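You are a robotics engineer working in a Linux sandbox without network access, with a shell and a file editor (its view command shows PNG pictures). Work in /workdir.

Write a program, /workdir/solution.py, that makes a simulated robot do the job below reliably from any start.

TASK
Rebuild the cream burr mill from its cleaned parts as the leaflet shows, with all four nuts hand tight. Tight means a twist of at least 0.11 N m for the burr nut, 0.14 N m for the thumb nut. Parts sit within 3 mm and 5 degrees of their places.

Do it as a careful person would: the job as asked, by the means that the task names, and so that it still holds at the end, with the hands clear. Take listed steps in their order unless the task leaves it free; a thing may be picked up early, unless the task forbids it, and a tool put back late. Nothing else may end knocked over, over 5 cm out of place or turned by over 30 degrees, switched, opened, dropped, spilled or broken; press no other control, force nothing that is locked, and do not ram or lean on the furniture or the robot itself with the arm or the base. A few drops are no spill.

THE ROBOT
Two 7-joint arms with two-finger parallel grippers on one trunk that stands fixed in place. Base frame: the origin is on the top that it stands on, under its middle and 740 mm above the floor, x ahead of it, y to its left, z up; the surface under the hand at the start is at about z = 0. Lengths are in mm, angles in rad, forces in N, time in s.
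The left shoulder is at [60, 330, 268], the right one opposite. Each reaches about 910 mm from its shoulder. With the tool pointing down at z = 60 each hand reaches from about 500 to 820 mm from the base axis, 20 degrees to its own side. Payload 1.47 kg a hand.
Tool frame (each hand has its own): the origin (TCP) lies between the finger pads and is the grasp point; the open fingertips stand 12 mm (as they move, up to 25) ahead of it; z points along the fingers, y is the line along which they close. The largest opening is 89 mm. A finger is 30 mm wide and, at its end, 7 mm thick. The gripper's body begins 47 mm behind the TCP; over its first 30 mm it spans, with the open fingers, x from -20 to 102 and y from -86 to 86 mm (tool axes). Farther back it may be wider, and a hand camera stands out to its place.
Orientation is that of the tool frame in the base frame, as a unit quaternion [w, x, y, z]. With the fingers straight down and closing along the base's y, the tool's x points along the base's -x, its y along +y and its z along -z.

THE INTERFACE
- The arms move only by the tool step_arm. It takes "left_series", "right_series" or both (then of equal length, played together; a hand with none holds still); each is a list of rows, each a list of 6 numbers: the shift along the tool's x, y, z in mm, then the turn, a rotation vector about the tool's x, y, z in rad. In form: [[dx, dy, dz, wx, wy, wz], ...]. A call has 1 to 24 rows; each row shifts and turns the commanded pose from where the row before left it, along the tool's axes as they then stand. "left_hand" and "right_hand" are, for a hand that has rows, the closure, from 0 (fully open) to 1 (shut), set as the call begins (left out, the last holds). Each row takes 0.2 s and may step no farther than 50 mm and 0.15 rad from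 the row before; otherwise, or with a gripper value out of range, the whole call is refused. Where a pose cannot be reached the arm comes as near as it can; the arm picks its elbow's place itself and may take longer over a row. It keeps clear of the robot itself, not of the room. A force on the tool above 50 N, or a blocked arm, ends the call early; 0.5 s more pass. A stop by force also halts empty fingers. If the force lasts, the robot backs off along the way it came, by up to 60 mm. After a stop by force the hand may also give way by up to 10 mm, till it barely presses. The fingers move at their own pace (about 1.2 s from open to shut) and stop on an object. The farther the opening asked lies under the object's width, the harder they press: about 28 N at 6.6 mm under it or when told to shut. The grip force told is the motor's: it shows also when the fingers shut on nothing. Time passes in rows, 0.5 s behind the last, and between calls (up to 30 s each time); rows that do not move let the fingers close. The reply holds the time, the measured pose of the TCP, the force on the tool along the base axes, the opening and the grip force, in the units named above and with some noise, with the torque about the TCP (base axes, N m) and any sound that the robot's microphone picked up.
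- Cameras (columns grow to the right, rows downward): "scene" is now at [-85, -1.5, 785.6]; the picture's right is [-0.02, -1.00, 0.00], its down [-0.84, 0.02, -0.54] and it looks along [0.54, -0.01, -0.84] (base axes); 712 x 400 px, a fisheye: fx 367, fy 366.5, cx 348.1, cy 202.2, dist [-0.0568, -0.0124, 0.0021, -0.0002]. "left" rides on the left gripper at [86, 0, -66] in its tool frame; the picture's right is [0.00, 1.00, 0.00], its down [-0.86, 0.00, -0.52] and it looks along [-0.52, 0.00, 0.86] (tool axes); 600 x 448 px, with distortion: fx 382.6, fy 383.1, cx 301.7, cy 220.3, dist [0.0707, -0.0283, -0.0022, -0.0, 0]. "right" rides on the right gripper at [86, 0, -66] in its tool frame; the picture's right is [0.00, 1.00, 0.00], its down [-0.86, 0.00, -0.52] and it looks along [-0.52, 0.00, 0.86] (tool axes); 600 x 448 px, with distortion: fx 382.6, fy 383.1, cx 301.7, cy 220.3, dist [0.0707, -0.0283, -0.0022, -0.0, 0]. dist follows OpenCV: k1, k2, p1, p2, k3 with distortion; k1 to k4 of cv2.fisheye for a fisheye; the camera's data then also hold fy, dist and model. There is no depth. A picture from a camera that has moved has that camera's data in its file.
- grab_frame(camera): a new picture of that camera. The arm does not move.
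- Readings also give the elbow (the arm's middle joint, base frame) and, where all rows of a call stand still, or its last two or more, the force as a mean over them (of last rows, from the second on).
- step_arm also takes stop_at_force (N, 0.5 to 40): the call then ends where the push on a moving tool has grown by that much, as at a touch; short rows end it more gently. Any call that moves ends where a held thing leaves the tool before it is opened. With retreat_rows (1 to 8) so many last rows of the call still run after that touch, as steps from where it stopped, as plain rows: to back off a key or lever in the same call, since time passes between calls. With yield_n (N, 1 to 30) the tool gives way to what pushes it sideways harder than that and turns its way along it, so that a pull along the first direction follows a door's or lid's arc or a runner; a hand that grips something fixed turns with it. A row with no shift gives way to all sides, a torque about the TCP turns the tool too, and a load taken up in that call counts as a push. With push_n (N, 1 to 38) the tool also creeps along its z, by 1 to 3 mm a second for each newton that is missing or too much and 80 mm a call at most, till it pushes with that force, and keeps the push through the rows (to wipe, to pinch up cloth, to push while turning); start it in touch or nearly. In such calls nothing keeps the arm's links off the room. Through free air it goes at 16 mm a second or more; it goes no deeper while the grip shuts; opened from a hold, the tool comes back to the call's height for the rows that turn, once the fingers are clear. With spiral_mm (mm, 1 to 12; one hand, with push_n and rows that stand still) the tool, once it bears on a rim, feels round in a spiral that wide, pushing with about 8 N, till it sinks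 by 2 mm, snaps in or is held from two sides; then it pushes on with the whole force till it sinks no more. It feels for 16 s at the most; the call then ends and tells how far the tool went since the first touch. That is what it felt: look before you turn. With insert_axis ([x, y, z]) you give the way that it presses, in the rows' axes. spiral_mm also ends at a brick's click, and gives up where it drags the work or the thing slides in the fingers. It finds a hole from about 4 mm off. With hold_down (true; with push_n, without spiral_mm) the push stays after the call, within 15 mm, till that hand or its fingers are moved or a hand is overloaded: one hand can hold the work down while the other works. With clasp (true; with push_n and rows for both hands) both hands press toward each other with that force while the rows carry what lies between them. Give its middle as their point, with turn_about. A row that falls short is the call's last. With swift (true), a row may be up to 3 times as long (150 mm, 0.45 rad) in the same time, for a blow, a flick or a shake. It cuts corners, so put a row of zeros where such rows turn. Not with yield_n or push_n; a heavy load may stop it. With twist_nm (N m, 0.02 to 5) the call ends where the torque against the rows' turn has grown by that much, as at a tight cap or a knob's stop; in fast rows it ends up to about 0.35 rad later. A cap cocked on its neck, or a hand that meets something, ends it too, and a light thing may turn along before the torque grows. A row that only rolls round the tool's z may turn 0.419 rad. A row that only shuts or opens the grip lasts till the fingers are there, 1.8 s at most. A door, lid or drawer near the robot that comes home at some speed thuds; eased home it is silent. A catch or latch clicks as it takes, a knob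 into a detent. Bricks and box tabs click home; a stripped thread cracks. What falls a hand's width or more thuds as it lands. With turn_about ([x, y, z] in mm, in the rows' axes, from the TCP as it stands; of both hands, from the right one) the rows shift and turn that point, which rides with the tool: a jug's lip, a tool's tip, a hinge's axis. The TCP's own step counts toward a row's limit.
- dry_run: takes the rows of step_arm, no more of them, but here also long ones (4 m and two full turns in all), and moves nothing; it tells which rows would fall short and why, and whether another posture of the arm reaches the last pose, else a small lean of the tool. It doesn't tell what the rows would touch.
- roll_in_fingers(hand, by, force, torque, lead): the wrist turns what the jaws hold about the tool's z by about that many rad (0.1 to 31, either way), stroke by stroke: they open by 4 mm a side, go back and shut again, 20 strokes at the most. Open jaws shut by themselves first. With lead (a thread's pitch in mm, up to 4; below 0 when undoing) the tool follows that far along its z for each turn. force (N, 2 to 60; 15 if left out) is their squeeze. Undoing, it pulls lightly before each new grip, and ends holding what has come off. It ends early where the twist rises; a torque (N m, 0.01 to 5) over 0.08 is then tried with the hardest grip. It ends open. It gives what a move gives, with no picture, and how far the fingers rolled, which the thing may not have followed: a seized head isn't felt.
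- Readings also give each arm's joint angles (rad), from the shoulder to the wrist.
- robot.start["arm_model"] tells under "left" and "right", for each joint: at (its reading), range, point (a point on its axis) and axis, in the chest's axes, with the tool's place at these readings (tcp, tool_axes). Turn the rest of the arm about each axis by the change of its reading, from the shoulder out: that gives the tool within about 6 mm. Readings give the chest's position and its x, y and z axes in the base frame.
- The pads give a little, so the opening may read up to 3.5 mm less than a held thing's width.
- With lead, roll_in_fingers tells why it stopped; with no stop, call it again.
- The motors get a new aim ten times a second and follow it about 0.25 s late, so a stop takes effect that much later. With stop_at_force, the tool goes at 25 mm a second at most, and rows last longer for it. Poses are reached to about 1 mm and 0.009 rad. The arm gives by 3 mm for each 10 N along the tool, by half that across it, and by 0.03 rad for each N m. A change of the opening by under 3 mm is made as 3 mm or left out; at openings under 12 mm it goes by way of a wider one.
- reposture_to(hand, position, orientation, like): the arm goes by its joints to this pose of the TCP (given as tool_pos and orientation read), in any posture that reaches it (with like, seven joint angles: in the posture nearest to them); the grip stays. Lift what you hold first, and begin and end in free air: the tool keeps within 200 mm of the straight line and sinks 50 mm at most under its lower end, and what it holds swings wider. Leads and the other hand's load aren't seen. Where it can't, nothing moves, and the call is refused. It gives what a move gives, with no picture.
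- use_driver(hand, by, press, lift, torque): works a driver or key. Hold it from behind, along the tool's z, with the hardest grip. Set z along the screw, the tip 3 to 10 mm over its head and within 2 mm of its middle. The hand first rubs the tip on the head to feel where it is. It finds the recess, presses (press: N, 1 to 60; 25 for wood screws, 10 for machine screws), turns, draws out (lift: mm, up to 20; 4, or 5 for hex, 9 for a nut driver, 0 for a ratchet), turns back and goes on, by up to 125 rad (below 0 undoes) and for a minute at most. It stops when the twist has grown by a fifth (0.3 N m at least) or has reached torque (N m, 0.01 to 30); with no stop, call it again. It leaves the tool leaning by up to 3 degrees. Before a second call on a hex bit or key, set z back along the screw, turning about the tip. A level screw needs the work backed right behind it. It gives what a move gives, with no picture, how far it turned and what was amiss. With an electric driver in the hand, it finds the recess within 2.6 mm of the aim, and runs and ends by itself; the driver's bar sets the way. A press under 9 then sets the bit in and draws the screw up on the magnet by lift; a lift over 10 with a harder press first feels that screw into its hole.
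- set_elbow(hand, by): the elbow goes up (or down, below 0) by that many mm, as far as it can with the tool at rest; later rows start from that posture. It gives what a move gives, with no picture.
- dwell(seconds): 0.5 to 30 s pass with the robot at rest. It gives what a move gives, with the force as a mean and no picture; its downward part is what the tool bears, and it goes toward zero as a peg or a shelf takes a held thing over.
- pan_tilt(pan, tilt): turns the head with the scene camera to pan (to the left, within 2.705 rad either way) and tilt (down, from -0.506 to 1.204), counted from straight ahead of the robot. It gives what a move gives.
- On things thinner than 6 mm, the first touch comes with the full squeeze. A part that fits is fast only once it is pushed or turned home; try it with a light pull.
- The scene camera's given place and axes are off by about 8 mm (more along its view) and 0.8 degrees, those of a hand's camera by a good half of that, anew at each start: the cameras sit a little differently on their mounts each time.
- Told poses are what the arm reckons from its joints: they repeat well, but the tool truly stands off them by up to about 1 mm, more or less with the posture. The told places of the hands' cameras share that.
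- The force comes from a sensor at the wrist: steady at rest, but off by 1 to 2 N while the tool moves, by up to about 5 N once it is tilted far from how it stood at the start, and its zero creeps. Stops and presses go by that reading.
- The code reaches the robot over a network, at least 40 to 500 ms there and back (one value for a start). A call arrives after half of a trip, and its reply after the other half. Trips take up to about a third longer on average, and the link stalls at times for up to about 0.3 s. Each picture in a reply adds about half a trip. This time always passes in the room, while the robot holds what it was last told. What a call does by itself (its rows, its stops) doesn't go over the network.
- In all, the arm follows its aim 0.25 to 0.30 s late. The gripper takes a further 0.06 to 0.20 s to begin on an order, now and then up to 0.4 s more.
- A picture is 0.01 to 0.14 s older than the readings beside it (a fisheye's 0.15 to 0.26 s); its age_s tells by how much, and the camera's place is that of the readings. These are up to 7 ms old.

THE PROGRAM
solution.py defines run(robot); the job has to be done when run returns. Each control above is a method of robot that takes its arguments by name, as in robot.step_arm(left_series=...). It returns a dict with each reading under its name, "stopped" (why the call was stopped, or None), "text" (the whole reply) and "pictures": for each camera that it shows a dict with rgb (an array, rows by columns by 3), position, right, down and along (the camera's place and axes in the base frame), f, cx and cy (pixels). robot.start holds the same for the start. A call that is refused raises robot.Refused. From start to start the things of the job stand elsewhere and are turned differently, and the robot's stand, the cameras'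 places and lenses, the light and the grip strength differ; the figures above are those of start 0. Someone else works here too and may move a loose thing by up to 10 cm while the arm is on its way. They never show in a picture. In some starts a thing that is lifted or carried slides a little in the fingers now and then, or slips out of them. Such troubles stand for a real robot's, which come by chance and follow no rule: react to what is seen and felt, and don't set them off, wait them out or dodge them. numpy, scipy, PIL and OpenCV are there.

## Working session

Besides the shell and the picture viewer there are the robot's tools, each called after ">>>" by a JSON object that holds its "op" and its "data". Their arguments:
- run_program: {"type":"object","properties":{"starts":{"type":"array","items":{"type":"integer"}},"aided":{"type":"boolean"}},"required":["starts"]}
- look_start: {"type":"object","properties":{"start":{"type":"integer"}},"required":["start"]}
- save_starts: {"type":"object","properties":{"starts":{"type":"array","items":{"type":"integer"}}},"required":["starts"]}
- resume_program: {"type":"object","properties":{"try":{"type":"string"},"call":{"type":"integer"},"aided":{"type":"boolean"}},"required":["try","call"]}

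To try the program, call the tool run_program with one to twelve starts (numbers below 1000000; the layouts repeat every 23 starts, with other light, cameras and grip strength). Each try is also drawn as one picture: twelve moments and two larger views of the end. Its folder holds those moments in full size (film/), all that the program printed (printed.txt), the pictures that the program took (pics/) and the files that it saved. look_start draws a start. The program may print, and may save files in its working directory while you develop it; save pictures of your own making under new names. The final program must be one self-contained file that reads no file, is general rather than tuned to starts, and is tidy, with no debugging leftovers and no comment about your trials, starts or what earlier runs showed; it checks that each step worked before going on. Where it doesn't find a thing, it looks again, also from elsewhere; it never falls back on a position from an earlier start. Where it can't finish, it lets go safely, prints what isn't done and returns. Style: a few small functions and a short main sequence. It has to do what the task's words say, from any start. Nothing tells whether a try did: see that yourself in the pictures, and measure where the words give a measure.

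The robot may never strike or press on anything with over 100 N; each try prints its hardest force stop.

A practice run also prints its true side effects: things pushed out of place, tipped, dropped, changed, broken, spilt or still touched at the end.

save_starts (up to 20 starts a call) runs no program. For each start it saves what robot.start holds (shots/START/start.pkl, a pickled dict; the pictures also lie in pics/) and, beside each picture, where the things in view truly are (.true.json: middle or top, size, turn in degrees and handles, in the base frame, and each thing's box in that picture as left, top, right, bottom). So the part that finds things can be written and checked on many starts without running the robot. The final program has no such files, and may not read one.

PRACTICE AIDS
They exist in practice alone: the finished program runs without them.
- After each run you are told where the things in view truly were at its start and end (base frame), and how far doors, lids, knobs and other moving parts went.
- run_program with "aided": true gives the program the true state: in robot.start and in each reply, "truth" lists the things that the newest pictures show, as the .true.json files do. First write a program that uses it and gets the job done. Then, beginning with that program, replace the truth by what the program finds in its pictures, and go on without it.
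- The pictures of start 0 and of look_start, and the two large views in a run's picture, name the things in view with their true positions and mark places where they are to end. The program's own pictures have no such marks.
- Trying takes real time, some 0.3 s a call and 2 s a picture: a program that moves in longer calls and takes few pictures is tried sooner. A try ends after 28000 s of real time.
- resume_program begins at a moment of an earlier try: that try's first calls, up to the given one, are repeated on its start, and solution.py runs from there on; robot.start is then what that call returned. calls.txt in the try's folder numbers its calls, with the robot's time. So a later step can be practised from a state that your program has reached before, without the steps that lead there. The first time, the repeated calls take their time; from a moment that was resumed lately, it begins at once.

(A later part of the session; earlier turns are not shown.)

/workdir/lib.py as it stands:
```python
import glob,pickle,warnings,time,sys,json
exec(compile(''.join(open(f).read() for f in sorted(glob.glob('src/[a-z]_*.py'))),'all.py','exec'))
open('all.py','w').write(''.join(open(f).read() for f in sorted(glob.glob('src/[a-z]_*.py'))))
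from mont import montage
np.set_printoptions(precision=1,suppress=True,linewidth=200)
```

```bash
cd /workdir && cat src/e_room.py src/f_bot.py
```

```text
# ---------------------------------------------------------------- the room and the ways through it

def block_distance(points, blocks):
    x, y, yaw, half_x, half_y, corner, top = np.array(blocks, float).reshape(-1, 7).T
    dx, dy = points[..., 0, None] - x, points[..., 1, None] - y
    along = np.abs(dx * np.cos(yaw) + dy * np.sin(yaw)) - half_x
    across = np.abs(dy * np.cos(yaw) - dx * np.sin(yaw)) - half_y
    beside = np.hypot(np.maximum(along, 0), np.maximum(across, 0)) - corner
    return np.hypot(np.maximum(beside, 0), np.maximum(points[..., 2, None] - top, 0)).min(-1, initial=1e3)


class Room:
    """The table, with a wall on each side where no floor shows.  Beside it all below TALL counts as taken."""
    TALL = 300.0

    def __init__(self, pictures):
        middle, self.yaw, self.half, floor = find_table(pictures)
        self.middle = np.r_[middle, 0]
        self.unknown = 270.0  # things up to this height may stand anywhere until they have been found
        bases, floor = self.local(np.array(list(SHOULDER.values()))), self.local(floor)
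        self.low, self.high = (
            sign * np.where((sign * floor > self.half + 500).sum(0) > 100, self.half + 400,
                            np.maximum(self.half - 10, (sign * bases).max(0) + 215)) for sign in (-1, 1))

    def local(self, points):
        return ((points - self.middle) @ turn(2, self.yaw))[..., :2]

    def inside_edge(self, points):
        return (self.half - np.abs(self.local(points))).min(-1)

    def inside_walls(self, points):
        return np.minimum(self.local(points) - self.low, self.high - self.local(points)).min(-1)


@dataclass
class Space:
    """Tells how far an arm in given postures keeps from the room, the things in it and the robot."""
    hand: str
    shape: tuple
    room: Room
    robot_balls: np.ndarray
    blocks: list
    arm_blocks: list = field(default_factory=list)  # these only the arm has to avoid, not the hand

    def clearance(self, q, hand_low=False):
        links, points, radius = self.shape
        balls = place_balls(self.hand, q, links, points)
        out, links, radius = balls[:, links >= 2], links[links >= 2], radius[links >= 2]
        height = out[..., 2]
        robot = cdist(out.reshape(-1, 3), self.robot_balls[:, :3]) - self.robot_balls[:, 3]
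        gaps = [self.room.inside_walls(out), robot.min(-1).reshape(height.shape), block_distance(out, self.blocks),
                np.where(links < 7, block_distance(out, self.arm_blocks), 1e3),
                np.where(links > 2, np.maximum(self.room.inside_edge(out) + 90, height - Room.TALL), 1e3),
                np.where((links == 2) | (links == 7) & hand_low, 1e3, height - self.room.unknown)]
        return np.minimum((np.min(gaps, 0) - radius).min(1), self.self_clearance(balls))

    def self_clearance(self, balls):
        links, _, radius = self.shape
        apart = links[:, None] - links[None]
        i, j = np.nonzero((apart >= 4) | (apart == 3) & (links[:, None] == 7))
        return (np.linalg.norm(balls[:, i] - balls[:, j], axis=-1) - radius[i] - radius[j]).min(1) + 8

    def is_free(self, a, b, margin):
        """Whether the straight way between two postures keeps the margin; near its ends, as much as they do."""
        length = joint_distance(a, b)
        for count in (7, 3 + int(length / 0.04)):
            steps = np.linspace(0, 1, count)
            way = a + steps[:, None] * (b - a)
            clear = np.minimum(self.clearance(way), wrist_out(way) - 50)
            needed = np.minimum(clear[0] + 60 * length * steps, clear[-1] + 60 * length * (1 - steps)) - 3
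            if (clear < np.minimum(needed, margin)).any():
                return False
        return True

    def detours(self, start, goal, rng, tilt, margin):
        """Free postures to go by, the nearest first; without tilt the hand points as it does at the ends."""
        via = start + rng.random((600, 1)) * (goal - start)
        via[::3, 0], via[1::3, 0] = start[0], goal[0]
        shift = rng.normal(size=(600, 3)) * rng.uniform(0.1, 1.0, (600, 1)) * (0.4, 1.0, 1.0)
        via[:, [0, 1, 3]] += shift
        via[:, 5] -= shift[:, 1] + shift[:, 2]
        via += tilt * (0.5 * rng.normal(size=via.shape) * (1, 1, 0.3, 1, 0.3, 1, 1)
                       + rng.random((600, 1)) * (REST - via) * (0, 1, 1, 1, 1, 1, 0))
        via = via[ordinary(via)]
        via = rng.permutation(via[self.clearance(via) > margin + 5])[:120]
        return via[np.argsort(joint_distance(start, via) + joint_distance(via, goal))]

    def route(self, start, goal, rng, margin=25.0):
        """Postures from start to goal with free straight ways between them."""
        if self.is_free(start, goal, margin):
            return [start, goal]
        trees = [[start]], [[goal]]
        for tilt in (0.0, 0.0, 0.3, 0.6, 1.0, 1.0, 1.0):
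            for q in self.detours(start, goal, rng, tilt, margin):
                ways = []
                for tree in trees:
                    tried = tree[:1] + sorted(tree[1:], key=lambda way: joint_distance(way[-1], q))[:2]
                    ways.append(next((way for way in tried if self.is_free(way[-1], q, margin)), None))
                    if ways[-1]:
                        tree.append(ways[-1] + [q])
                if all(ways):
                    return self.shortened(ways[0] + [q] + ways[1][::-1], margin)
        raise Trouble("no free way for the arm")

    def shortened(self, path, margin):
        if len(path) < 3:
            return path
        far = next(k for k in range(len(path) - 1, 0, -1) if k == 1 or self.is_free(path[0], path[k], margin))
        return path[:1] + self.shortened(path[far:], margin)


REST = np.array([0.0, -0.45, 0.0, 1.1, 0.0, 0.6, 0.0])  # raised over its base, out of the other arm's way


def joint_distance(a, b):
    return np.linalg.norm((a - b) * (1.0, 1.0, 0.8, 0.8, 0.5, 0.5, 0.2), axis=-1)


# ---------------------------------------------------------------- the robot

class Bot:
    """The robot's controls, its newest readings and what is known of the things round it."""

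    def __init__(self, robot):
        self.robot, self.now, self.rng = robot, dict(robot.start), np.random.default_rng(0)
        self.mount = {hand: np.zeros(6) for hand in HANDS}
        self.grips = dict.fromkeys(HANDS)  # what each hand holds, in its tool frame
        self.room = self.leaflet = self.mill = None
        self.loose, self.done = [], []  # the parts on the table, and the steps whose parts are on the mill

    @property
    def mounted(self):
        return [step.seated(self.mill) for step in self.done]

    @property
    def things(self):
        return [thing for thing in (self.leaflet, self.mill) if thing] + self.mounted + self.loose

    def held(self, hand):
        (position, axes), grip = self.pose(hand), self.grips[hand]
        return Thing(grip.kind, position + axes @ grip.place, axes @ grip.axes)

    def call(self, control, **arguments):
        try:
            reply = getattr(self.robot, control)(**arguments)
        except self.robot.Refused as refusal:
            raise Refusal(f"{control} was refused: {refusal}") from None
        if control != "dry_run":
            self.now.update(reply)
        return reply

    def look(self, camera):
        data = self.call("grab_frame", camera=camera)["pictures"][camera]
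        if camera not in HANDS:
            return Picture(data, np.zeros(6))
        robot = np.vstack([self.balls(camera, 6), self.balls(other_hand(camera)), FIXED])
        return HandPicture(data, self.mount[camera], *self.pose(camera), self.gap(camera), robot)

    def balls(self, hand, last_link=7, posture=None):
        links, points, radius = body(self.gap(hand))
        q = self.joints(hand) if posture is None else posture
        return np.c_[place_balls(hand, q[None], links, points)[0], radius][links <= last_link]

    def pose(self, hand):
        w, x, y, z = self.now[f"{hand}_orientation"]
        return np.array(self.now[f"{hand}_tool_pos"]), Rotation.from_quat([x, y, z, w]).as_matrix()

    def joints(self, hand):
        return np.array(self.now[f"{hand}_joint angles"])

    def gap(self, hand):
        return self.now[f"{hand}_finger_gap"]

    def follow(self, hand, poses, **options):
        """Moves the tool through poses, a row for each; returns why it stopped early, if it did."""
        poses = [self.pose(hand)] + poses
        rows = [np.r_[(b - a) @ axes, Rotation.from_matrix(axes.T @ then).as_rotvec()].tolist()
                for (a, axes), (b, then) in zip(poses, poses[1:])]
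        for first in range(0, len(rows), 24):
            stopped = self.call("step_arm", **{f"{hand}_series": rows[first:first + 24]}, **options)["stopped"]
            if stopped:
                return stopped
        return None

    def slide(self, hand, position, axes=None, step=20.0, **options):
        """Moves the tool along a straight line, by steps of this length at most."""
        here, now = self.pose(hand)
        spin = np.zeros(3) if axes is None else Rotation.from_matrix(now.T @ axes).as_rotvec()
        count = int(np.ceil(max(np.linalg.norm(position - here) / step, np.linalg.norm(spin) / 0.12, 1)))
        return self.follow(hand, [(here + share * (position - here), now @ Rotation.from_rotvec(share * spin).as_matrix())
                                  for share in np.arange(1, count + 1) / count], **options)

    def settle(self, hand, position, axes, step=20.0, within=0.3, **options):
        """Brings the tool, through free air, exactly to a pose."""
        for _ in range(4):
            here, now = self.pose(hand)
            if np.linalg.norm(here - position) < within and np.abs(now - axes).max() < 0.004:
                break
            if self.slide(hand, position, axes, step, **options):
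                raise Trouble("the hand met something")
        if np.linalg.norm(self.pose(hand)[0] - position) > 1.5 + within:
            raise Trouble("the hand does not get there")

    def grip(self, hand, gap):
        self.call("step_arm", **{f"{hand}_series": [[0.0] * 6], f"{hand}_hand": float(np.clip(1 - gap / 89, 0, 1))})

    def space(self, hand, gap=None, grip=None, touching=(), parked=False):
        other, grip = other_hand(hand), grip or self.grips[hand]
        load = grip and [[*grip.middle, np.hypot(grip.kind.radius, grip.kind.height / 2)]]
        robot = [self.balls(other, posture=self.rest(other) if parked else None), FIXED]
        near = [any(apart(thing, t) < 1e-6 + 100 * (t.kind is MILL) * (thing not in self.loose) for t in touching)
                for thing in self.things]
        blocks = [[b for thing, flag in zip(self.things, near) if flag == side for b in thing.blocks()] for side in (0, 1)]
        return Space(hand, body(self.gap(hand) if gap is None else gap, load), self.room, np.vstack(robot), *blocks)

    def rest(self, hand):
        toward = (self.room.middle - SHOULDER[hand]) * MIRROR[hand]
        return np.r_[np.arctan2(toward[1], toward[0]), REST[1:]]

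    def reposture(self, hand, q):
        position, axes = tool_pose(hand, q)
        return self.call("reposture_to", hand=hand, position=position.tolist(), like=q.tolist(),
                         orientation=np.roll(Rotation.from_matrix(axes).as_quat(), 1).tolist())["stopped"]

    def glide(self, hand, goal):
        """Goes slowly to a posture near by; the robot keeps the tool's way but picks the elbow's itself."""
        start = self.joints(hand)
        (a, now), (b, then) = tool_pose(hand, start), tool_pose(hand, goal)
        count = int(max(np.linalg.norm(b - a) / 18, Rotation.from_matrix(now.T @ then).magnitude() / 0.1)) + 1
        return self.follow(hand, [tool_pose(hand, q) for q in np.linspace(start, goal, count + 1)[1:]])

    def stretch(self, hand, q):
        """One stretch of a way: briskly with an empty hand, slowly with a part in it."""
        carrying = self.grips[hand] is not None
        stopped = carrying and self.glide(hand, q)
        if not stopped and (not carrying or joint_distance(self.joints(hand), q) > 0.2):
            try:
                stopped = self.reposture(hand, q)
            except Refusal:
                stopped = self.glide(hand, q)
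        if stopped or joint_distance(self.joints(hand), q) > 0.9:
            raise Trouble(f"the arm did not keep to its way ({stopped})")

    def travel(self, hand, goal):
        """Takes the arm to a posture, in stretches so short that it keeps to the planned way."""
        path = self.space(hand).route(self.joints(hand), goal, self.rng)
        for a, b in zip(path, path[1:]):
            for q in np.linspace(a, b, int(joint_distance(a, b) / (0.3 if self.grips[hand] else 0.7)) + 2)[1:]:
                self.stretch(hand, q)

    def park(self, hand):
        if joint_distance(self.joints(hand), self.rest(hand)) > 0.4:
            self.travel(hand, self.rest(hand))


def other_hand(hand):
    return HANDS[hand == "left"]


def best_posture(space, positions, axes, near, margin):
    """Picks among ways to go through a few poses (options by poses): its cost, its index and the first posture."""
    options, poses = positions.shape[:2]
    axes = np.broadcast_to(axes, (options, poses, 3, 3))
    q = postures(space.hand, positions, axes).reshape(options, poses, -1, 7).swapaxes(1, 2)
    stops = joint_room(q).min(-1)
    usable = ordinary(q).all(-1) & (np.nan_to_num(np.abs(np.diff(q, axis=2)), nan=9).max((2, 3), initial=0) < 0.9)
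    odd = np.abs(q[..., 2]).max(-1) + np.abs(q[..., 4]).max(-1)
    cost = odd + 0.25 * joint_distance(q[:, :, 0], near) + 2 * np.maximum(0.3 - stops, 0)
    cost += 3 * np.maximum(0.85 - q[..., 3], 0).max(-1)
    order = np.argsort(np.where(usable, cost, np.inf), axis=None)[:usable.sum()]
    best = (np.inf, None, None)
    for batch in np.split(order, np.arange(100, len(order), 100)):
        option, way = np.unravel_index(batch, cost.shape)
        if not len(batch) or cost[option[0], way[0]] > best[0]:
            break
        clear = space.clearance(q[option, way].reshape(-1, 7), hand_low=True).reshape(-1, poses).min(1)
        total = np.where(clear >= margin, cost[option, way] + 0.06 * np.maximum(margin + 22 - clear, 0), np.inf)
        k = np.argmin(total)
        if total[k] < best[0]:
            best = (total[k], option[k], q[option[k], way[k], 0])
    return best
```

```bash
cd /workdir && cat src/g_match.py src/h_survey.py src/i_find.py
```

```text
# ---------------------------------------------------------------- matching shapes to pictures

ON_TABLE = np.array([20.0, 20.0, 0.0, 0.0, 0.0, 0.3])  # how far a pose may be off, along and about its axes
MOUNT_PLAY = np.array([3.0, 3.0, 4.5, 0.005, 0.005, 0.005])
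FINGER_OUTLINE = np.array([  # straight pieces of an open finger's outline as its camera sees it, in the tool frame
    [(15, 52.15, -1), (15, 52.15, 7)], [(15, 47.7, 9.5), (15, 50.3, 9.5)],
    [(-9, 44.4, 9.16), (9, 44.4, 9.16)], [(-14, 44.4, -6), (-14, 44.4, 6)]])


def fingers(position, axes, gap):
    """A hand's fingers as a thing, to tell what they hide."""
    tip, inner = fingertip(gap), gap / 2
    parts = [(15, 0, 8, tip - 70, tip - 1), (11, 0, 14.5, tip - 70, tip - 12), (15, 0, 30, tip - 75, tip - 50)]
    prisms = [slab(x, *sorted([side * (inner + a), side * (inner + b)]), low, high)
              for side in (-1, 1) for x, a, b, low, high in parts]
    return Thing(Kind("fingers", 60, 70, prisms), position, axes)


class HandPicture(Picture):
    """A picture by a hand's camera; it is blind where the fingers or the robot's other parts (as balls) show."""

    def __init__(self, data, mount, position, axes, gap, robot):
        super().__init__(data, mount)
        self.told_place, self.fingers, self.robot = position + axes @ EYE, fingers(position, axes, gap), robot

    @cached_property
    def blind(self):
        return self.covered([self.fingers], 5) | self.behind(self.robot)


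def mount_from_fingers(pictures):
    """How a hand's camera sits on its mount, from the dark outline that its open fingers leave in all its pictures."""
    light = np.percentile([p.soft.mean(-1) for p in pictures], 75, 0)
    dark = light < np.percentile(light[-120:], [8, 55]) @ (0.6, 0.4)
    outside = cv2.GaussianBlur(np.where(dark, 0.5 - distance_to(~dark), distance_to(dark) - 0.5).astype(float), (0, 0), 1)
    points = np.linspace(FINGER_OUTLINE[:, 0], FINGER_OUTLINE[:, 1], 8).reshape(-1, 3)
    points = pictures[-1].fingers.at(np.vstack([points, points * (1, -1, 1)]))

    def misses(x):
        return np.r_[map_coordinates(outside, pictures[-1].project(points, x * MOUNT_PLAY).T[::-1], order=1, mode="nearest"), x]

    fit = least_squares(misses, np.zeros(6), loss="soft_l1")
    if np.percentile(np.abs(fit.fun[:-6]), 85) > 1.2:
        raise Trouble("the fingers do not show clearly")
    return fit.x * MOUNT_PLAY


def drawn(picture, thing):
    """The thing's edge points that should show: in its own frame, in the picture, and their normals there."""
    points, along = thing.edges(picture.camera()[0])
    uv = picture.project(thing.at(points))
    normal = unit(picture.project(thing.at(points + 0.2 * along)) - uv)[:, ::-1] * (1, -1)
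    return points, uv, normal


def doubled(normal):
    return np.stack([normal[..., 0] ** 2 - normal[..., 1] ** 2, 2 * normal[..., 0] * normal[..., 1]], -1)


def support(picture, thing):
    """How well the picture bears out the thing's edges (0 to 1), and the share of them that is in view."""
    _, uv, normal = drawn(picture, thing)
    shown = picture.shows(uv)
    ridges = (picture.sample(uv[None], picture.ridges)[0] * doubled(normal)).sum(1)
    return ridges[shown].sum() / max(shown.sum(), 1), shown.mean()


def nearest_edges(picture, thing, reach):
    """For the thing's edge points: the picture's edge across each, within reach pixels, and how clear it is."""
    points, uv, normal = drawn(picture, thing)
    steps = np.arange(-reach - 1, reach + 1.1, 0.5)
    across = uv[:, None] + steps[:, None] * normal[:, None]
    slopes = picture.sample(across, picture.slopes)
    height = np.sqrt(np.maximum(slopes[..., 0] + (slopes[..., 1:] * doubled(normal)[:, None]).sum(-1), 0) / 2)
    before, at, after = height[:, :-2], height[:, 1:-1], height[:, 2:]
    clear = (at > before) * (at >= after) * at ** 2 / (slopes[:, 1:-1, 0] + picture.sample(uv[:, None], picture.faint))
    best = np.arange(len(uv)), (clear * np.sqrt(at) / (1 + (steps[1:-1] / reach) ** 2)).argmax(1)
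    shift = steps[1:-1][best[1]] + 0.25 * ((before - after) / np.minimum(before - 2 * at + after, -1e-6))[best]
    good = picture.shows(across).all(1) & (clear[best] > 0.3)
    return points[good], (uv + shift[:, None] * normal)[good], normal[good], clear[best][good]


def fitted(thing, pictures, play, reaches=(4, 2.5, 1.5)):
    """The thing, moved till its edges lie on the pictures'."""
    scale = np.r_[play[:5], play[5] * (thing.kind.alike < 24)]
    free, x = np.diag(scale)[scale > 0], np.zeros((scale > 0).sum())

    def misses(x, found):
        moved = thing.moved(x @ free)
        return np.concatenate([((p.project(moved.at(points)) - uv) * normal).sum(1)
                               for p, (points, uv, normal, _) in zip(pictures, found)])

    for reach in reaches:
        found = [nearest_edges(p, thing.moved(x @ free), reach) for p in pictures]
        miss, clear = misses(x, found), np.concatenate([f[3] for f in found])
        slope = np.stack([misses(x + 0.01 * step, found) - miss for step in np.eye(len(x))], 1) / 0.01
        step = np.zeros(len(x))
        for _ in range(6):
            weighted = slope.T * clear / (1 + ((miss + slope @ step) / (0.4 * reach)) ** 2) * 0.3
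            step = -np.linalg.solve(weighted @ slope + np.eye(len(x)), weighted @ miss + x)
        x += step
    return thing.moved(x @ free)


def best_shift(picture, thing, centres):
    """Tries the thing with its middle at each of these pixels: the best one's support, and the thing moved there."""
    _, uv, normal = drawn(picture, thing)
    thin = slice(None, None, len(uv) // 100 + 1)
    tried = centres[:, None].astype(np.float32) + (uv - picture.project(thing.middle))[thin].astype(np.float32)
    shown = picture.shows(tried)
    scores = np.einsum("ijk,jk,ij->i", picture.sample(tried, picture.ridges), doubled(normal[thin]), shown)
    scores /= np.maximum(shown.sum(1), 0.7 * shown.shape[1])
    middle = picture.onto_level(centres[scores.argmax()], thing.middle[2])
    return scores.max(), replace(thing, place=thing.place + middle - thing.middle)


def around(uv, reach, step=1.0):
    return level_grid(uv, reach, step).reshape(-1, 3)[:, :2]


# ---------------------------------------------------------------- looking over the table

def look_round(bot):
    pictures = []
    for pan in (-2.4, -1.2, 0.0, 1.2, 2.4):
        bot.call("pan_tilt", pan=pan, tilt=0.98)
        bot.call("dwell", seconds=0.5)
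        pictures.append(bot.look("scene"))
    return pictures


def views_from_above(bot, cells, height=430.0):
    """Few hand-camera postures, looking straight down, that together show these points of the table."""
    options = []
    for hand in HANDS:
        eyes = level_grid(SHOULDER[hand] + bot.rng.uniform(-40, 40, 3), 700, 80, height).reshape(-1, 3)
        eyes = eyes[bot.room.inside_edge(eyes) > 40]
        yaw = np.arctan2(*(eyes - SHOULDER[hand]).T[1::-1]) + PI
        axes = downward(yaw, -EYE_TILT)
        q = postures(hand, eyes - apply(axes, EYE), axes)[:, ::len(SWINGS)]
        q = q[np.arange(len(q)), np.nan_to_num(np.abs(q[..., [2, 4]]).sum(-1), nan=9).argmin(1)]
        good = np.nonzero(ordinary(q) & (np.abs(q[:, 0]) < 2.1))[0]
        for k in good[bot.space(hand, parked=True).clearance(q[good]) > 35]:
            x, y, _ = ((cells - eyes[k]) @ turn(2, yaw[k])).T / height
            options.append((hand, q[k], (np.abs(y) < 0.66) & (x < 0.48) & (x > -0.28)))
    views, unseen = [], np.ones(len(cells), bool)
    while options:
        hand, q, shown = max(options, key=lambda o: (o[2] & unseen).sum())
        if (shown & unseen).sum() < 1 + 0.004 * len(cells):
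            break
        views.append((hand, q))
        unseen &= ~shown
    return sorted(views, key=lambda v: (v[0], v[1][0]))


def photograph(bot, cells):
    pictures = []
    for hand, q in views_from_above(bot, cells):
        bot.park(other_hand(hand))
        bot.travel(hand, q)
        pictures.append(bot.look(hand))
    return pictures


def table_cells(room, step=30):
    """Points of the table within the arms' reach."""
    cells = level_grid(room.middle, 800, step).reshape(-1, 3)
    near = np.min([np.linalg.norm((cells - s)[:, :2], axis=1) for s in SHOULDER.values()], 0)
    return cells[(room.inside_edge(cells) > 10) & (near < 760) & (near > 60) & (cells[:, 0] > -220)]


# ---------------------------------------------------------------- finding things

def bareness(pictures, grid, room):
    """For grid points: 1 where the table shows, down to -1 where it never does, 0 where nothing is known."""
    seen, bare = np.zeros((2, *grid.shape[:2]))
    for picture in pictures:
        uv = picture.project(grid)
        shown = picture.shows(uv) & (room.inside_edge(grid) > 10)
        if shown.sum() > 500:
            tints = picture.sample(uv, tint(picture.soft))
            seen += shown
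            bare += shown * (tints[..., 0] > table_tint(tints[shown])[0] - 0.13)
    return np.minimum(4 * bare / np.maximum(seen, 1) - 1, 1) * (seen > 0)


def find_large(kind, pictures, room, step=5.0):
    """Finds the mill or the leaflet by the patch of table that it covers, then by its edges."""
    grid = level_grid(room.middle, 800, step)
    bare, foot = bareness(pictures, grid, room), kind.prisms[0].corners
    middle, half = (foot.max(0) + foot.min(0)) / 2 * (1, 1, 0), np.ptp(foot, axis=0)[:2] / 2
    guesses = []
    for yaw in np.arange(60) * PI / 60:
        outside = (np.abs(level_grid((0, 0), step * int(kind.radius / step + 20), step) @ turn(2, yaw))[..., :2] - half).max(-1)
        fit = cv2.filter2D(bare, -1, np.clip(outside / 5, -1, 1) * (outside < 20), borderType=cv2.BORDER_CONSTANT)
        guesses.append((fit.max(), yaw, grid[np.unravel_index(fit.argmax(), fit.shape)]))
    _, yaw, place = max(guesses, key=lambda guess: guess[0])
    ways = [Thing(kind, place - turn(2, a) @ (middle + (x * half[0], 0, 0)), turn(2, a))
            for a in (yaw, yaw + PI) for x in (0, -0.15, 0.15)]
    pictures = sorted(pictures, key=lambda p: -support(p, ways[0])[1])[:4]
    ways = [fitted(way, pictures, ON_TABLE, reaches=(12, 8, 6, 4, 2.5)) for way in ways]
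    return max(ways, key=lambda way: sum(np.prod(support(p, fitted(way, [p], ON_TABLE, reaches=(6, 3)))) for p in pictures))


def hide(pictures, thing):
    for picture in pictures:
        picture.blind |= picture.covered([thing], 8)


def blobs(picture, room):
    """A mask for each patch of sharp edges on the table, with its gaps filled."""
    blind = picture.blind | picture.mapped(lambda uv: room.inside_edge(picture.onto_level(uv, 0.0)) < 20)
    sharp, clear = picture.sharp() & ~blind, ~grown(blind, 6)
    outlines = cv2.findContours(grown(sharp, 3).astype(np.uint8), cv2.RETR_EXTERNAL, cv2.CHAIN_APPROX_SIMPLE)[0]
    masks = (cv2.fillConvexPoly(np.zeros(sharp.shape, np.uint8), cv2.convexHull(o), 1) > 0 for o in outlines if len(o) > 10)
    return [mask for mask in masks if (mask & sharp & clear).sum() > 30]


def explained(picture, thing, region):
    """The share of the sharp edges in a region that are the thing's own."""
    own = np.zeros(region.shape, bool)
    uv = picture.project(thing.at(thing.edges(picture.camera()[0], 0.4)[0]))
    x, y = np.round(uv[picture.shows(uv)]).astype(int).T
    own[y, x] = True
    region = region & ~picture.blind
    edges = np.linalg.norm(picture.ridges[region], axis=-1) ** 3
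    return edges[grown(own, 2)[region]].sum() / (edges.sum() + 5)


def colour_match(picture, thing):
    """How well (0 to 1) the colour where the thing shows is that of its kind."""
    away = np.where(picture.blind, np.inf, distance_to(picture.covered([thing])))
    own, round_it = picture.soft[away == 0], picture.soft[(away > 8) & (away < 20)]
    if min(len(own), len(round_it)) < 10:
        return 0.0
    own, round_it, usual = own.mean(0), np.median(round_it, 0), np.array(thing.kind.colour)
    colour = np.r_[tint(own) - tint(round_it), np.log((own.mean() + 8) / (round_it.mean() + 8))]
    return np.exp(-0.5 * (((colour - usual) / ((0.08, 0.05, 0.45) + np.abs(usual) * (0.35, 0.25, 0))) ** 2).sum())


def matched(picture, kind, blob):
    """The kind standing where it best fits a blob, and how well (0 to 1) it does."""
    pixels = np.argwhere(blob)[:, ::-1]
    thing = Thing(kind, picture.onto_level(pixels.mean(0), kind.height / 2) * (1, 1, 0))
    size = picture.covered([thing]).sum() / len(pixels)
    if not 0.04 < size < 2.5 or size > 0.4 and colour_match(picture, thing) < 0.002:
        return 0.0, thing
    centres = pixels[(pixels.sum(1) % 2 == 0) & (distance_to(~blob)[blob] > min(0.3 * np.sqrt(size * len(pixels)), 12) - 3)]
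    centres = np.vstack([centres[::len(centres) // 2000 + 1], pixels.mean(0)])
    tries = [best_shift(picture, replace(thing, axes=turn(2, yaw)), centres) for yaw in np.arange(24 // kind.alike) * PI / 12]
    tries = [fitted(t, [picture], ON_TABLE, reaches=(2.5, 1.5)) for _, t in sorted(tries, key=lambda t: -t[0])[:3]]
    thing = max(tries, key=lambda t: support(picture, t)[0])
    edges, shown = support(picture, thing)
    return edges * min(shown / 0.8, 1) * explained(picture, thing, blob) * colour_match(picture, thing), thing


def in_view(picture, thing):
    return picture.shows(picture.project(thing.at(np.vstack([p.corners for p in thing.kind.prisms])))).mean()


def apart(a, b):
    return np.linalg.norm((a.place - b.place)[:2])


def overlap(a, b):
    return apart(a, b) < 0.6 * (a.kind.radius + b.kind.radius)


def find_parts(pictures, room, wanted, known):
    """The best matches for the wanted kinds (a Counter) that do not stand where a known thing does."""
    sightings = [(*matched(p, kind, blob), p) for p in pictures for blob in blobs(p, room) for kind in wanted]
    sightings, rated = [s for s in sightings if s[0] > 0.06], []
    for _, thing, _ in sightings:
        same = [(score, t) for score, t, _ in sightings if t.kind is thing.kind and apart(t, thing) < 10]
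        chances = max(len(same), sum(in_view(p, thing) > 0.8 for p in pictures))
        scores, things = zip(*same)
        place = np.average([t.place for t in things], 0, np.square(scores))
        rated.append((sum(scores) / (chances + 0.3), replace(things[np.argmax(scores)], place=place)))
    sites = []
    for score, thing in sorted(rated, key=lambda r: -r[0]):
        if not any(overlap(thing, t) for t in known):
            site = next((site for site in sites if overlap(thing, site["first"])), None)
            if site is None:
                sites.append(site := {"first": thing})
            site.setdefault(thing.kind, (score, thing))
            thing.score = score
    slots = list(wanted.elements())
    scores = np.array([[site.get(kind, (0,))[0] for kind in slots] for site in sites]).reshape(-1, len(slots))
    return [sites[i][slots[j]][1] for i, j in zip(*linear_sum_assignment(-scores)) if scores[i, j] > 0.11]
```

```bash
cd /workdir && cat src/j_plan.py sim.py sv.py f2.py pv.py db.py; cat mech.py
```

```text
# ---------------------------------------------------------------- choosing hand, hold and way

BACK_OFF = 70.0  # how far from a part on the table the hand begins its straight approach


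@dataclass
class Reach:
    """A way to get a hand over a thing: its cost, the thing turned as it suits, and the posture to come by."""
    cost: float
    hand: str = None
    hold: Hold = None
    thing: Thing = None
    posture: np.ndarray = None


def opening(kind):
    return min(kind.width + 18, 89)


def best_reach(bot, hand, hold, things, rise, space, margin):
    grip = bot.grips[hand] or hold.grip(things[0].kind)
    positions, axes = (np.array(x) for x in zip(*(tool_for(thing, grip) for thing in things)))
    back = -BACK_OFF * axes[:, :, 2] if rise is None else rise * UP
    line = np.stack([positions + share * back for share in (1.0, 0.5, 0.0)], 1)
    cost, k, posture = best_posture(space, line, axes[:, None], bot.joints(hand), margin)
    return Reach(cost) if k is None else Reach(cost, hand, hold, things[k], posture)


def reach_table(bot, hand, hold, part, margin, turns=None):
    """For taking a part from the table, or setting it down there."""
    turns = np.arange(part.kind.alike) * 2 * PI / part.kind.alike if turns is None else turns
    space = bot.space(hand, opening(part.kind), touching=[part], parked=True)
    return best_reach(bot, hand, hold, [part.turned(a) for a in turns], None, space, margin)


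def safe_height(bot):
    """A height at which a part's foot passes over the mill and all that is on it."""
    return 20 + max(thing.place[2] + thing.kind.height for thing in [bot.mill] + bot.mounted)


def reach_seat(bot, hand, hold, step, margin):
    space = bot.space(hand, step.kind.width + 8, touching=[bot.mill], parked=True)
    seats = [step.seated(bot.mill).turned(a) for a in hold.turns]
    return best_reach(bot, hand, hold, seats, safe_height(bot) - step.seat[2], space, margin)


def cheapest(reaches):
    return min(reaches, key=lambda reach: reach.cost, default=Reach(np.inf))


def leaning_holds(kind):
    yaws = (0.0,) if kind.alike == 24 else (PI / 2, -PI / 2)
    return [Hold(yaw, 8 * np.sign(pitch) * (kind is not CHUTE), pitch)
            for pitch in (0.0, -0.3, 0.3, -0.55, 0.55, -0.8) for yaw in yaws]


def free_spots(bot, part):
    """Places on the table with room for the part, those on its way to the mill first."""
    spots = level_grid(bot.room.middle, 800, 40).reshape(-1, 3)
    blocks = [b for thing in bot.things if thing is not part for b in thing.blocks()]
    room = np.minimum(block_distance(spots, blocks), cdist(spots, [(0, 0, 0), *np.multiply(list(SHOULDER.values()), (1, 1, 0))]).min(1) - 170)
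    room = np.minimum(room, bot.room.inside_edge(spots) - 40) - part.kind.radius
    way = np.linalg.norm(spots - part.place, axis=1) + 0.3 * np.linalg.norm(spots - bot.mill.place, axis=1)
    return spots[room > 25][np.argsort((way - 3 * np.minimum(room, 70))[room > 25])]


def relay_spot(bot, take, then):
    """Where the part that take picks up can be set down so that then's hand gets it with then's hold."""
    kind = take.thing.kind
    spots = [spot for spot in free_spots(bot, take.thing)
             if all(230 < np.linalg.norm((spot - SHOULDER[r.hand])[:2]) < 700 for r in (take, then))]
    for spot in spots[:30]:
        for yaw in bot.rng.permutation(np.arange(max(8 // kind.alike, 1)) * PI / 4):
            there = Thing(kind, spot, turn(2, yaw))
            leave = reach_table(bot, take.hand, take.hold, there, 14.0)
            if leave.cost < 2.5 and reach_table(bot, then.hand, then.hold, there, 14.0).cost < 2.5:
                return leave
    return None


def plan(bot, part, step):
    """How to take the part, and where to set it down on the way if no hand can take it straight to its seat."""
    for margin in (6.0, 0.0, -6.0):
        seats = [reach_seat(bot, hand, hold, step, margin) for hand in HANDS for hold in step.holds]
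        seats = [seat for seat in seats if seat.hand]
        takes = [reach_table(bot, seat.hand, seat.hold, part, margin) for seat in seats]
        direct = cheapest(replace(take, cost=take.cost + seat.cost) for take, seat in zip(takes, seats))
        if direct.hand:
            return direct, None
        takes = [reach_table(bot, hand, hold, part, margin) for hand in HANDS for hold in leaning_holds(part.kind) if seats]
        for take in sorted((t for t in takes if t.hand), key=lambda t: t.cost + 1.5 * abs(t.hold.pitch))[:4]:
            leave = relay_spot(bot, take, cheapest(seats))
            if leave:
                return take, leave
    raise Trouble("no hand gets at it")
from lib import *
from db import *
from t4 import Fake
KIND={k.name:k for k in (MILL,LEAFLET,CUP,CHUTE,SWEEPER,CONE,BURR_NUT,SPACER,CARRIER,THUMB_NUT,RING_BURR,TUBE,STOPPER)}
KIND['burr mill']=MILL;KIND['bean tube stopper']=STOPPER
_R={}
def room_of(s):
    if not _R and os.path.exists('rooms.pkl'): _R.update(pickle.load(open('rooms.pkl','rb')))
    if s not in _R:
        _R[s]=Room([Picture(p,np.zeros(6)) for c,p,n in pickle.load(open(SURV[s],'rb'))[:5]]).__dict__;pickle.dump(_R,open('rooms.pkl','wb'))
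    r=Room.__new__(Room);r.__dict__.update(_R[s]);return r
def true_things(T):
    out=[]
    for t in T:
        k=KIND[t['name']];th=Thing(k,np.array([*t['centre'][:2],0.]),turn(2,np.radians(t['yaw'])))
        if k is MILL: th.place=th.at((0,33.3,0))
        if k is CARRIER: th.place=th.at((0,-9,0))
        out.append(th)
    return out
def world(s):
    bot=Bot(Fake(s));bot.room=room_of(s);bot.room.unknown=45;T=true_things(DB[s])
    bot.mill=[t for t in T if t.kind is MILL][0];bot.leaflet=[t for t in T if t.kind is LEAFLET][0];bot.loose=[t for t in T if t.kind not in(MILL,LEAFLET)]
    return bot
from pv import *
class Replay:
    Refused=Exception
    def __init__(s,n): s.start=n
    def grab_frame(s,camera): return {'pictures':{camera:s.p}}
def survey(s):
    P=pickle.load(open(SURV[s],'rb'));r=Replay(P[0][2]);bot=Bot(r);bot.room=room_of(s);out=[]
    for c,p,n in P:
        bot.now=dict(n);r.p=p;pic=bot.look(c);pic.hand=c;out.append(pic)
    hand=[p for p in out if p.hand!='scene']
    seq=''.join(p.hand[0] for p in hand);k=seq.find('rl')+1 or len(seq)
    return bot,out[:5],hand[:k],hand[k:]
def calibrated(s):
    bot,sc,A,B=survey(s)
    for h in HANDS:
        st=Picture(pickle.load(open(f'shots/{s}/start.pkl','rb'))['pictures'][h],np.zeros(6))
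        try: bot.mount[h][:]=mount_from_fingers([st]+[p for p in A+B if p.hand==h])
        except Trouble as e: print(s,h,e)
    return bot,sc,A,B
from sim import *
from multiprocessing import Pool
def one(s):
    bot=world(s);out=[];t0=time.time();hs=''
    if len(bot.loose)!=15: return
    for st in STEPS:
        part=min((p for p in bot.loose if p.kind is st.kind),key=lambda p:apart(p,bot.mill))
        try:
            take,leave=plan(bot,part,st)
            if leave:
                sp=bot.space(take.hand,opening(st.kind),touching=[part],parked=True);c=take.cost
                out.append(f'{st.kind.name[:5]}:{take.hand[0]} p{take.hold.pitch} c{c:.1f}')
                part.place,part.axes=leave.thing.place,leave.thing.axes;take,leave=plan(bot,part,st);assert not leave
            hs+=take.hand[0]
            if take.cost>3.2: out.append(f'[{st.kind.name[:5]} {take.cost:.1f}]')
        except Trouble as e: out.append(f'!!{st.kind.name}');hs+='!'
        bot.loose.remove(part);bot.done.append(st)
    print(s,hs,' '.join(out),f'{time.time()-t0:.0f}s',flush=True)
if __name__=='__main__': Pool(2).map(one,range(23),1)
from sim import *
def crop(pic,things,size=260,gamma=.6,pad=1.35,dots=True,centre=None,rad=None):
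    t=things[0];eye=pic.camera()[0];c=t.at((0,0,t.kind.height/2)) if centre is None else centre
    uv=pic.project(c);r=(rad or np.hypot(t.kind.radius,t.kind.height/2)*pad)*pic.data['f']/((c-eye)@pic.camera()[1][:,2]);k=size/2/r
    M=np.array([[k,0,size/2-k*uv[0]],[0,k,size/2-k*uv[1]]])
    im=cv2.warpAffine(pic.rgb[...,::-1].copy(),M,(size,size),flags=cv2.INTER_CUBIC);im=(255*(im/255.)**gamma).astype(np.uint8)
    if dots:
        for t in things:
            for p in pic.project(t.at(t.edges(eye)[0]))@M[:,:2].T+M[:,2]:
                if np.abs(p).max()<5000: cv2.circle(im,(int(p[0]*8),int(p[1]*8)),7,(0,255,0),-1,cv2.LINE_AA,3)
    return im
def label(im,s): cv2.putText(im,s,(3,12),0,0.4,(0,255,255),1);return im
def pose_of(n,h):
    w,x,y,z=n[h+'_orientation'];return np.array(n[h+'_tool_pos']),Rotation.from_quat([x,y,z,w]).as_matrix()
CAM=np.array([[0,1,0],[-0.856,0,-0.517],[-0.517,0,0.856]]).T
def mkpic(p,mount=None,gap=89,n=None,h=None):
    pic=Picture(p,np.zeros(6) if mount is None else mount.copy());ax=pic.told_axes@CAM.T;u,_,v=np.linalg.svd(ax);ax=u@v
    pic.tool=pic.told_place-ax@EYE,ax
    if n is not None:
        gap=n[h+'_finger_gap'];pic.tool=np.array(n[h+'_tool_pos']),ax;pic.told_place=pic.tool[0]+ax@EYE
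    pic.gap=gap;pic.blind=pic.covered([fingers(*pic.tool,gap)],3);return pic
import pickle,os,numpy as np
SURV={s:f'runs/{"011" if s==5 else "012" if s<12 else "014"}_start{s}/pics.pkl' for s in range(23)}
if os.path.exists('db.pkl'): DB=pickle.load(open('db.pkl','rb'))
else:
    from lay import things
    DB={}
    for s in range(23):
        T=things(s)
        for c,p,n in pickle.load(open(SURV[s],'rb')):
            for t in n.get('truth') or []:
                if not any(t['name']==o['name'] and np.abs(np.subtract(t['centre'],o['centre'])).max()<3 for o in T): T.append(t)
        DB[s]=T
    pickle.dump(DB,open('db.pkl','wb'))
def mill_pose(T):
    m=[t for t in T if t['name']=='burr mill'][0];a=np.radians(m['yaw'])
    return np.array([m['centre'][0]-33*np.sin(a),m['centre'][1]+33*np.cos(a),0]),a
if __name__=='__main__':
    for s in DB: print(s,len(DB[s]),end='; ')
    print([t for t in DB[2] if t['name']=='leaflet'])
# ---- experiment helpers
import pickle,time
np.set_printoptions(precision=2,suppress=True,linewidth=200)
RAD={'dosing cup':27,'chute':28,'sweeper wheel':24.5,'cone burr':16,'burr nut':10.5,'spacer':7,'burr carrier':53,'thumb nut':11,'ring burr':24.3,'bean tube':29,'bean tube stopper':29}
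class T0:
    def __init__(s,t):
        s.name=t['name'];s.place=np.array([*t['centre'][:2],0.]);s.yaw=np.radians(t['yaw']);s.h=t['size'][2]
    def at(s,p): return s.place+turn(2,s.yaw)@np.array(p,float)
    def blocks(s):
        if s.name=='burr mill': return [block(s.at((0,-33,0)),s.yaw,(62,97),13,16),block(s.at((0,-3,0)),s.yaw,(56,61),125,14),block(s.place,0,(47,47),171,47)]
        if s.name=='leaflet': return [block(s.at((0,(y+97)/2,0)),s.yaw,(210,(97-y)/2),min(265,2*(y+96+22))) for y in range(-96,30,22)]
        r=RAD[s.name];return [block(s.place,0,(r,r),s.place[2]+s.h,r)]
class X:
    def __init__(s,robot,things,mill,room):
        s.bot=bot=Bot(robot);s.P=[];s.log=open('log.txt','w')
        call=bot.call
        def cl(c,**a):
            try: r=call(c,**a)
            except Refusal as e:
                if c=='reposture_to':
                    q0=bot.joints(a['hand']);q1=np.array(a['like']);sp=bot.space(a['hand']);way=np.linspace(q0,q1,6)
                    print('REF',str(e)[-110:],q0,q1,'self',sp.self_clearance(place_balls(a['hand'],way,*sp.shape[:2])).round(),'tcp',tool_pose(a['hand'],q0)[0].round(),tool_pose(a['hand'],q1)[0].round())
                raise
            s.log.write(f"== {c} { {k:(v if not k.endswith('series') else (len(v),np.round(v[0],3).tolist())) for k,v in a.items() if k not in ('like','orientation')} }\n{r['text']}\n");s.log.flush()
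            return r
        bot.call=cl
        bot.room=Room.__new__(Room);bot.room.__dict__.update({k:np.array(v) for k,v in room.items()});bot.room.unknown=60
        bot.things=[T0(t) for t in things];s.mill=[t for t in bot.things if t.name=='burr mill'][0]
        s.mill.place=np.array([mill[0],mill[1],0]);s.mill.yaw=np.radians(mill[2]);s.on=[s.mill];s.hand='right'
    def snap(s,tag,cam=None):
        cam=cam or s.hand;p=s.bot.look(cam);s.P.append((tag,cam,p.data,{k:v for k,v in s.bot.now.items() if k not in('pictures','text')}));return p
    def save(s): pickle.dump(s.P,open('pics.pkl','wb'))
    def find(s,name,k=0): return [t for t in s.bot.things if t.name==name and t not in s.on][k]
    def st(s,tag):
        b=s.bot;h=s.hand;p,_=b.pose(h);l=(p-s.mill.place)@turn(2,s.mill.yaw)
        print(f"  {tag}: tcp",l,'F',np.array(b.now[h+'_ft_force']),'gap',b.gap(h),b.now[h+'_gripper_force'],(b.now.get('stopped') or '')[30:52])
    def truth(s,name):
        s.snap('truth '+name)
        for t in s.bot.now.get('truth') or []:
            if t['name']==name or t['name']=='burr mill' and np.abs(t['centre']-s.mill.at((0,-33,86))).max()>.9:
                l=(np.array(t['centre'])-s.mill.place)@turn(2,s.mill.yaw)
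                if np.hypot(*l[:2])<130: print('  T',t['name'],l[:2],t['foot_top_z'],t['yaw'],t['tilt'])
    def hand_for(s,t): return min(HANDS,key=lambda h:abs(np.hypot(*(t.place-SHOULDER[h])[:2])-430))
    def side(s,tag,az=None):
        b=s.bot;o=other_hand(s.hand);c=s.mill.at((0,0,150))
        yaws=np.arange(24)*PI/12;ax=downward(yaws,0.75);look=apply(ax,[-0.52,0,0.86]);pos=(c-230*look-apply(ax,EYE))[:,None]
        cost,k,q=best_posture(b.space(o),pos,ax[:,None],b.joints(o),margin=20)
        if k is None: print('no side view');return
        b.travel(o,q);s.snap('side '+tag,o)
    def pick(s,t,width,tips,yaws=None,off=0.,shift=(0,0,0),opening=None,squeeze=9):
        b=s.bot;s.hand=h=s.hand_for(t);yaws=np.arange(24)*PI/12 if yaws is None else np.array(yaws)
        opening=opening or min(89,width+24)
        b.park(other_hand(h));b.grip(h,opening)
        ax=downward(yaws);c=t.at(shift);g=c+UP*(tips+fingertip(width))-off*ax[:,:,0]
        pos=np.stack([g+UP*90,g],1)
        cost,k,q=best_posture(b.space(h,touching=[t]),pos,ax[:,None],b.joints(h))
        b.travel(h,q);b.settle(h,pos[k,0],ax[k]);s.snap('above '+t.name)
        b.slide(h,g[k]+UP*20,ax[k],stop_at_force=8);b.settle(h,g[k]+UP*20,ax[k])
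        r=b.slide(h,g[k],ax[k],step=3,stop_at_force=5)
        b.grip(h,width-squeeze);print('  grip',h,b.gap(h),b.now[h+'_gripper_force'])
        s.foot=b.pose(h)[0][2]-t.place[2];s.off=off;s.width=width;s.held=t
        b.things.remove(t);b.slide(h,pos[k,0],ax[k]);s.snap('held '+t.name)
        b.load[h]=np.array([[off,0,s.foot-t.h/2,np.hypot(RAD[t.name],t.h/2)]])
    def hover(s,seat,yaws,high):
        b=s.bot;h=s.hand;ax=downward(np.array(yaws)+s.mill.yaw)
        g=s.mill.at(seat)+UP*s.foot-s.off*ax[:,:,0]
        pos=np.stack([g+UP*(high-seat[2]),g],1)
        cost,k,q=best_posture(b.space(h,touching=s.on),pos,ax[:,None],b.joints(h))
        b.travel(h,q);b.settle(h,pos[k,0],ax[k]);s.snap('over '+s.held.name)
        s.g,s.ax,s.seat,s.top=g[k],ax[k],np.array(seat,float),pos[k,0]
    def z(s): return s.bot.pose(s.hand)[0][2]-s.foot
    def down(s,z,step=2,f=4):
        r=s.bot.slide(s.hand,s.g+UP*(z-s.seat[2]),s.ax,step=step,stop_at_force=f);s.st(f'down foot={s.z():.1f}');return r
    def push(s,n=8,rows=6,**o):
        r=s.bot.call('step_arm',**{s.hand+'_series':[[0.]*6]*rows},push_n=n,**o);s.st(f'push{o} foot={s.z():.1f}');return r
    def release(s,extra=8):
        b=s.bot;h=s.hand;b.grip(h,s.width+extra);s.snap('open '+s.held.name)
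        b.load[h]=None;p,ax=b.pose(h);b.slide(h,p+UP*15,ax,step=3,stop_at_force=6);b.slide(h,s.top,s.ax)
        t=s.held;t.place=s.mill.at(s.seat);b.things.append(t);s.on.append(t);b.grip(h,89);s.truth(t.name)
ALL=np.arange(24)*PI/12
def tail(r): return ' | '.join(l for l in r['text'].split('\n') if not l.startswith(('left_','right_','chest','head','clock'))).replace('; the commanded pose is now the measured one','')
def insert(x,entry,seat):
    x.down(entry+4,step=5,f=5);r=x.down(max(entry-10,seat-3),step=1)
    if r and x.z()>seat+2.5: x.push(8,spiral_mm=4)
    elif not r: x.down(seat-3)
def done(x,names):
    for n in names:
        t=x.find(n);st=[s for s in STEPS if s.kind.name==n.replace('bean tube stopper','stopper')][sum(o.name==n for o in x.on)];t.place=x.mill.at(st.seat);x.on.append(t)
```

```bash
cd /workdir && ls; ls start0 start0/pics runs | head -80; cat t4.py; tail -30 runs/022_start3/log.txt | cut -c1-250
```

```text
__pycache__
all.py
arm0.py
ba2.pkl
build.sh
db.pkl
db.py
e1.py
e2.py
e3.py
e4.py
e5.py
e6.py
explib.py
f1.py
f2.py
feat.pkl
geo.py
kin0.py
lay.py
lib.py
m1.py
m2.py
m3.py
mech.py
mk.sh
mkx.py
mont.py
mounts.pkl
p1.py
p10.py
p11.py
p12.py
p13.py
p14.py
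p15.py
p16.py
p17.py
p18.py
p2.py
p3.py
p4.py
p5.py
p6.py
p7.py
p8.py
p9.py
pano.py
pics
pv.py
r1.py
r2.py
rooms.pkl
runs
shots
sim.py
solution.py
src
start0
sv.py
t1.py
t2.py
t3.py
t4.py
t5.py
t6.py
v
x1.py
x2.py
y1.py
y2.py
y3.py
runs:
002_start1
004_start6
005_start2
006_start2
007_start2
008_start2
009_start14
010_start0
010_start1
010_start10
010_start11
010_start2
010_start3
010_start4
010_start5
010_start6
010_start7
010_start8
010_start9
011_start0
011_start5
012_start0
012_start1
012_start10
012_start11
012_start2
012_start3
012_start4
012_start6
012_start7
012_start8
012_start9
013_start1
014_start12
014_start13
014_start14
014_start15
014_start16
014_start17
014_start18
014_start19
014_start20
014_start21
014_start22
015_start2
016_start2
017_start2
017_start25
017_start48
018_start2
018_start25
019_start3
020_start3
021_start3
022_start3
023_start3

start0:
pics

start0/pics:
000_left.json
000_left.png
000_right.json
000_right.png
000_scene.json
000_scene.png
from lib import *
class Fake:
    class Refused(Exception): pass
    def __init__(s,k):
        s.start=pickle.load(open(f'shots/{k}/start.pkl','rb'));s.n=0
    def reposture_to(s,hand,position,orientation,like):
        s.n+=1;return {'stopped':None,hand+'_tool_pos':position,hand+'_orientation':orientation,hand+'_joint angles':like}
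if __name__=='__main__':
  for k in range(12):
    bot=Bot(Fake(k));bot.room=Room([Picture(p,np.zeros(6)) for n,p,_ in pickle.load(open(f'runs/010_start{k}/pics.pkl','rb'))])
    bot.look=lambda c:None
    t=time.time()
    print(k,[bot.space(h).clearance(bot.joints(h)[None]) for h in HANDS],end=' ')
    try: print(len(photograph(bot,table_cells(bot.room))),bot.robot.n,round(time.time()-t,1))
    except Trouble as e: print(e)
right_elbow: [117.9, -292.2, 557.8]
right joints allow a turn about the tool's z of: [1.92, -4.189]
chest position: [-0.0, -0.1, 268.0]
chest axes: [[1.0, 0.0, 0.0], [0.0, 1.0, 0.0], [0.0, 0.0, 1.0]]
head pan, tilt: [0.353, 0.997]
== grab_frame {'camera': 'right'}
taken
== reposture_to {'hand': 'right', 'position': [445.2844525753129, 11.22322561652544, 236.31415713274066]}
clock: 584.4
left_tool_pos: [315.8, 223.4, 1023.3]
left_orientation: [0.159, 0.574, -0.115, 0.795]
left_ft_force: [0.5, 0.5, 1.5]
left_ft_torque: [0.11, 0.19, -0.1]
left_finger_gap: 88.7
left_gripper_force: 0.1
left_joint angles: [0.377, -0.45, 0.005, 1.105, 0.019, 0.595, -0.01]
left_elbow: [-14.9, 359.1, 555.0]
right_tool_pos: [444.6, -3.4, 215.8]
right_orientation: [-0.003, 0.999, 0.045, 0.002]
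right_ft_force: [-0.5, 1.0, 1.0]
right_ft_torque: [-0.09, -0.05, -0.02]
right_finger_gap: 46.4
right_gripper_force: 0.1
right_joint angles: [0.579, 0.124, 0.129, 1.93, -0.014, 1.082, 0.623]
right_elbow: [129.9, -275.9, 552.1]
chest position: [-0.0, 0.0, 268.0]
chest axes: [[1.0, 0.0001, 0.0001], [-0.0001, 1.0, 0.0], [-0.0001, 0.0, 1.0]]
head pan, tilt: [0.353, 0.997]
heard: thud
stopped (right hand): the held thing left the tool; the commanded pose is now the measured one
```

View /workdir/start0/pics/000_scene.png

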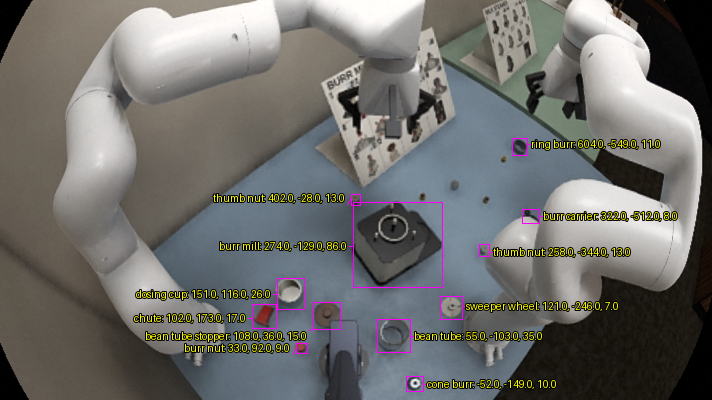

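```bash
cd /workdir && ls v | head -100; ls runs/005_start2 runs/005_start2/pics | head -60
```

```text
a.png
b.png
c.png
d.png
runs/005_start2:
calls.txt
film
film.png
pics
pics.pkl
printed.txt
solution.py

runs/005_start2/pics:
000_left.json
000_left.png
000_right.json
000_right.png
000_scene.json
000_scene.png
002_scene.json
002_scene.png
004_scene.json
004_scene.png
006_scene.json
006_scene.png
008_scene.json
008_scene.png
010_scene.json
010_scene.png
012_scene.json
012_scene.png
014_scene.json
014_scene.png
016_scene.json
016_scene.png
020_right.json
020_right.png
022_right.json
022_right.png
024_right.json
024_right.png
027_right.json
027_right.png
030_right.json
030_right.png
032_right.json
032_right.png
035_right.json
035_right.png
037_right.json
037_right.png
039_right.json
039_right.png
042_right.json
042_right.png
044_right.json
044_right.png
047_right.json
047_right.png
049_right.json
049_right.png
053_left.json
053_left.png
```

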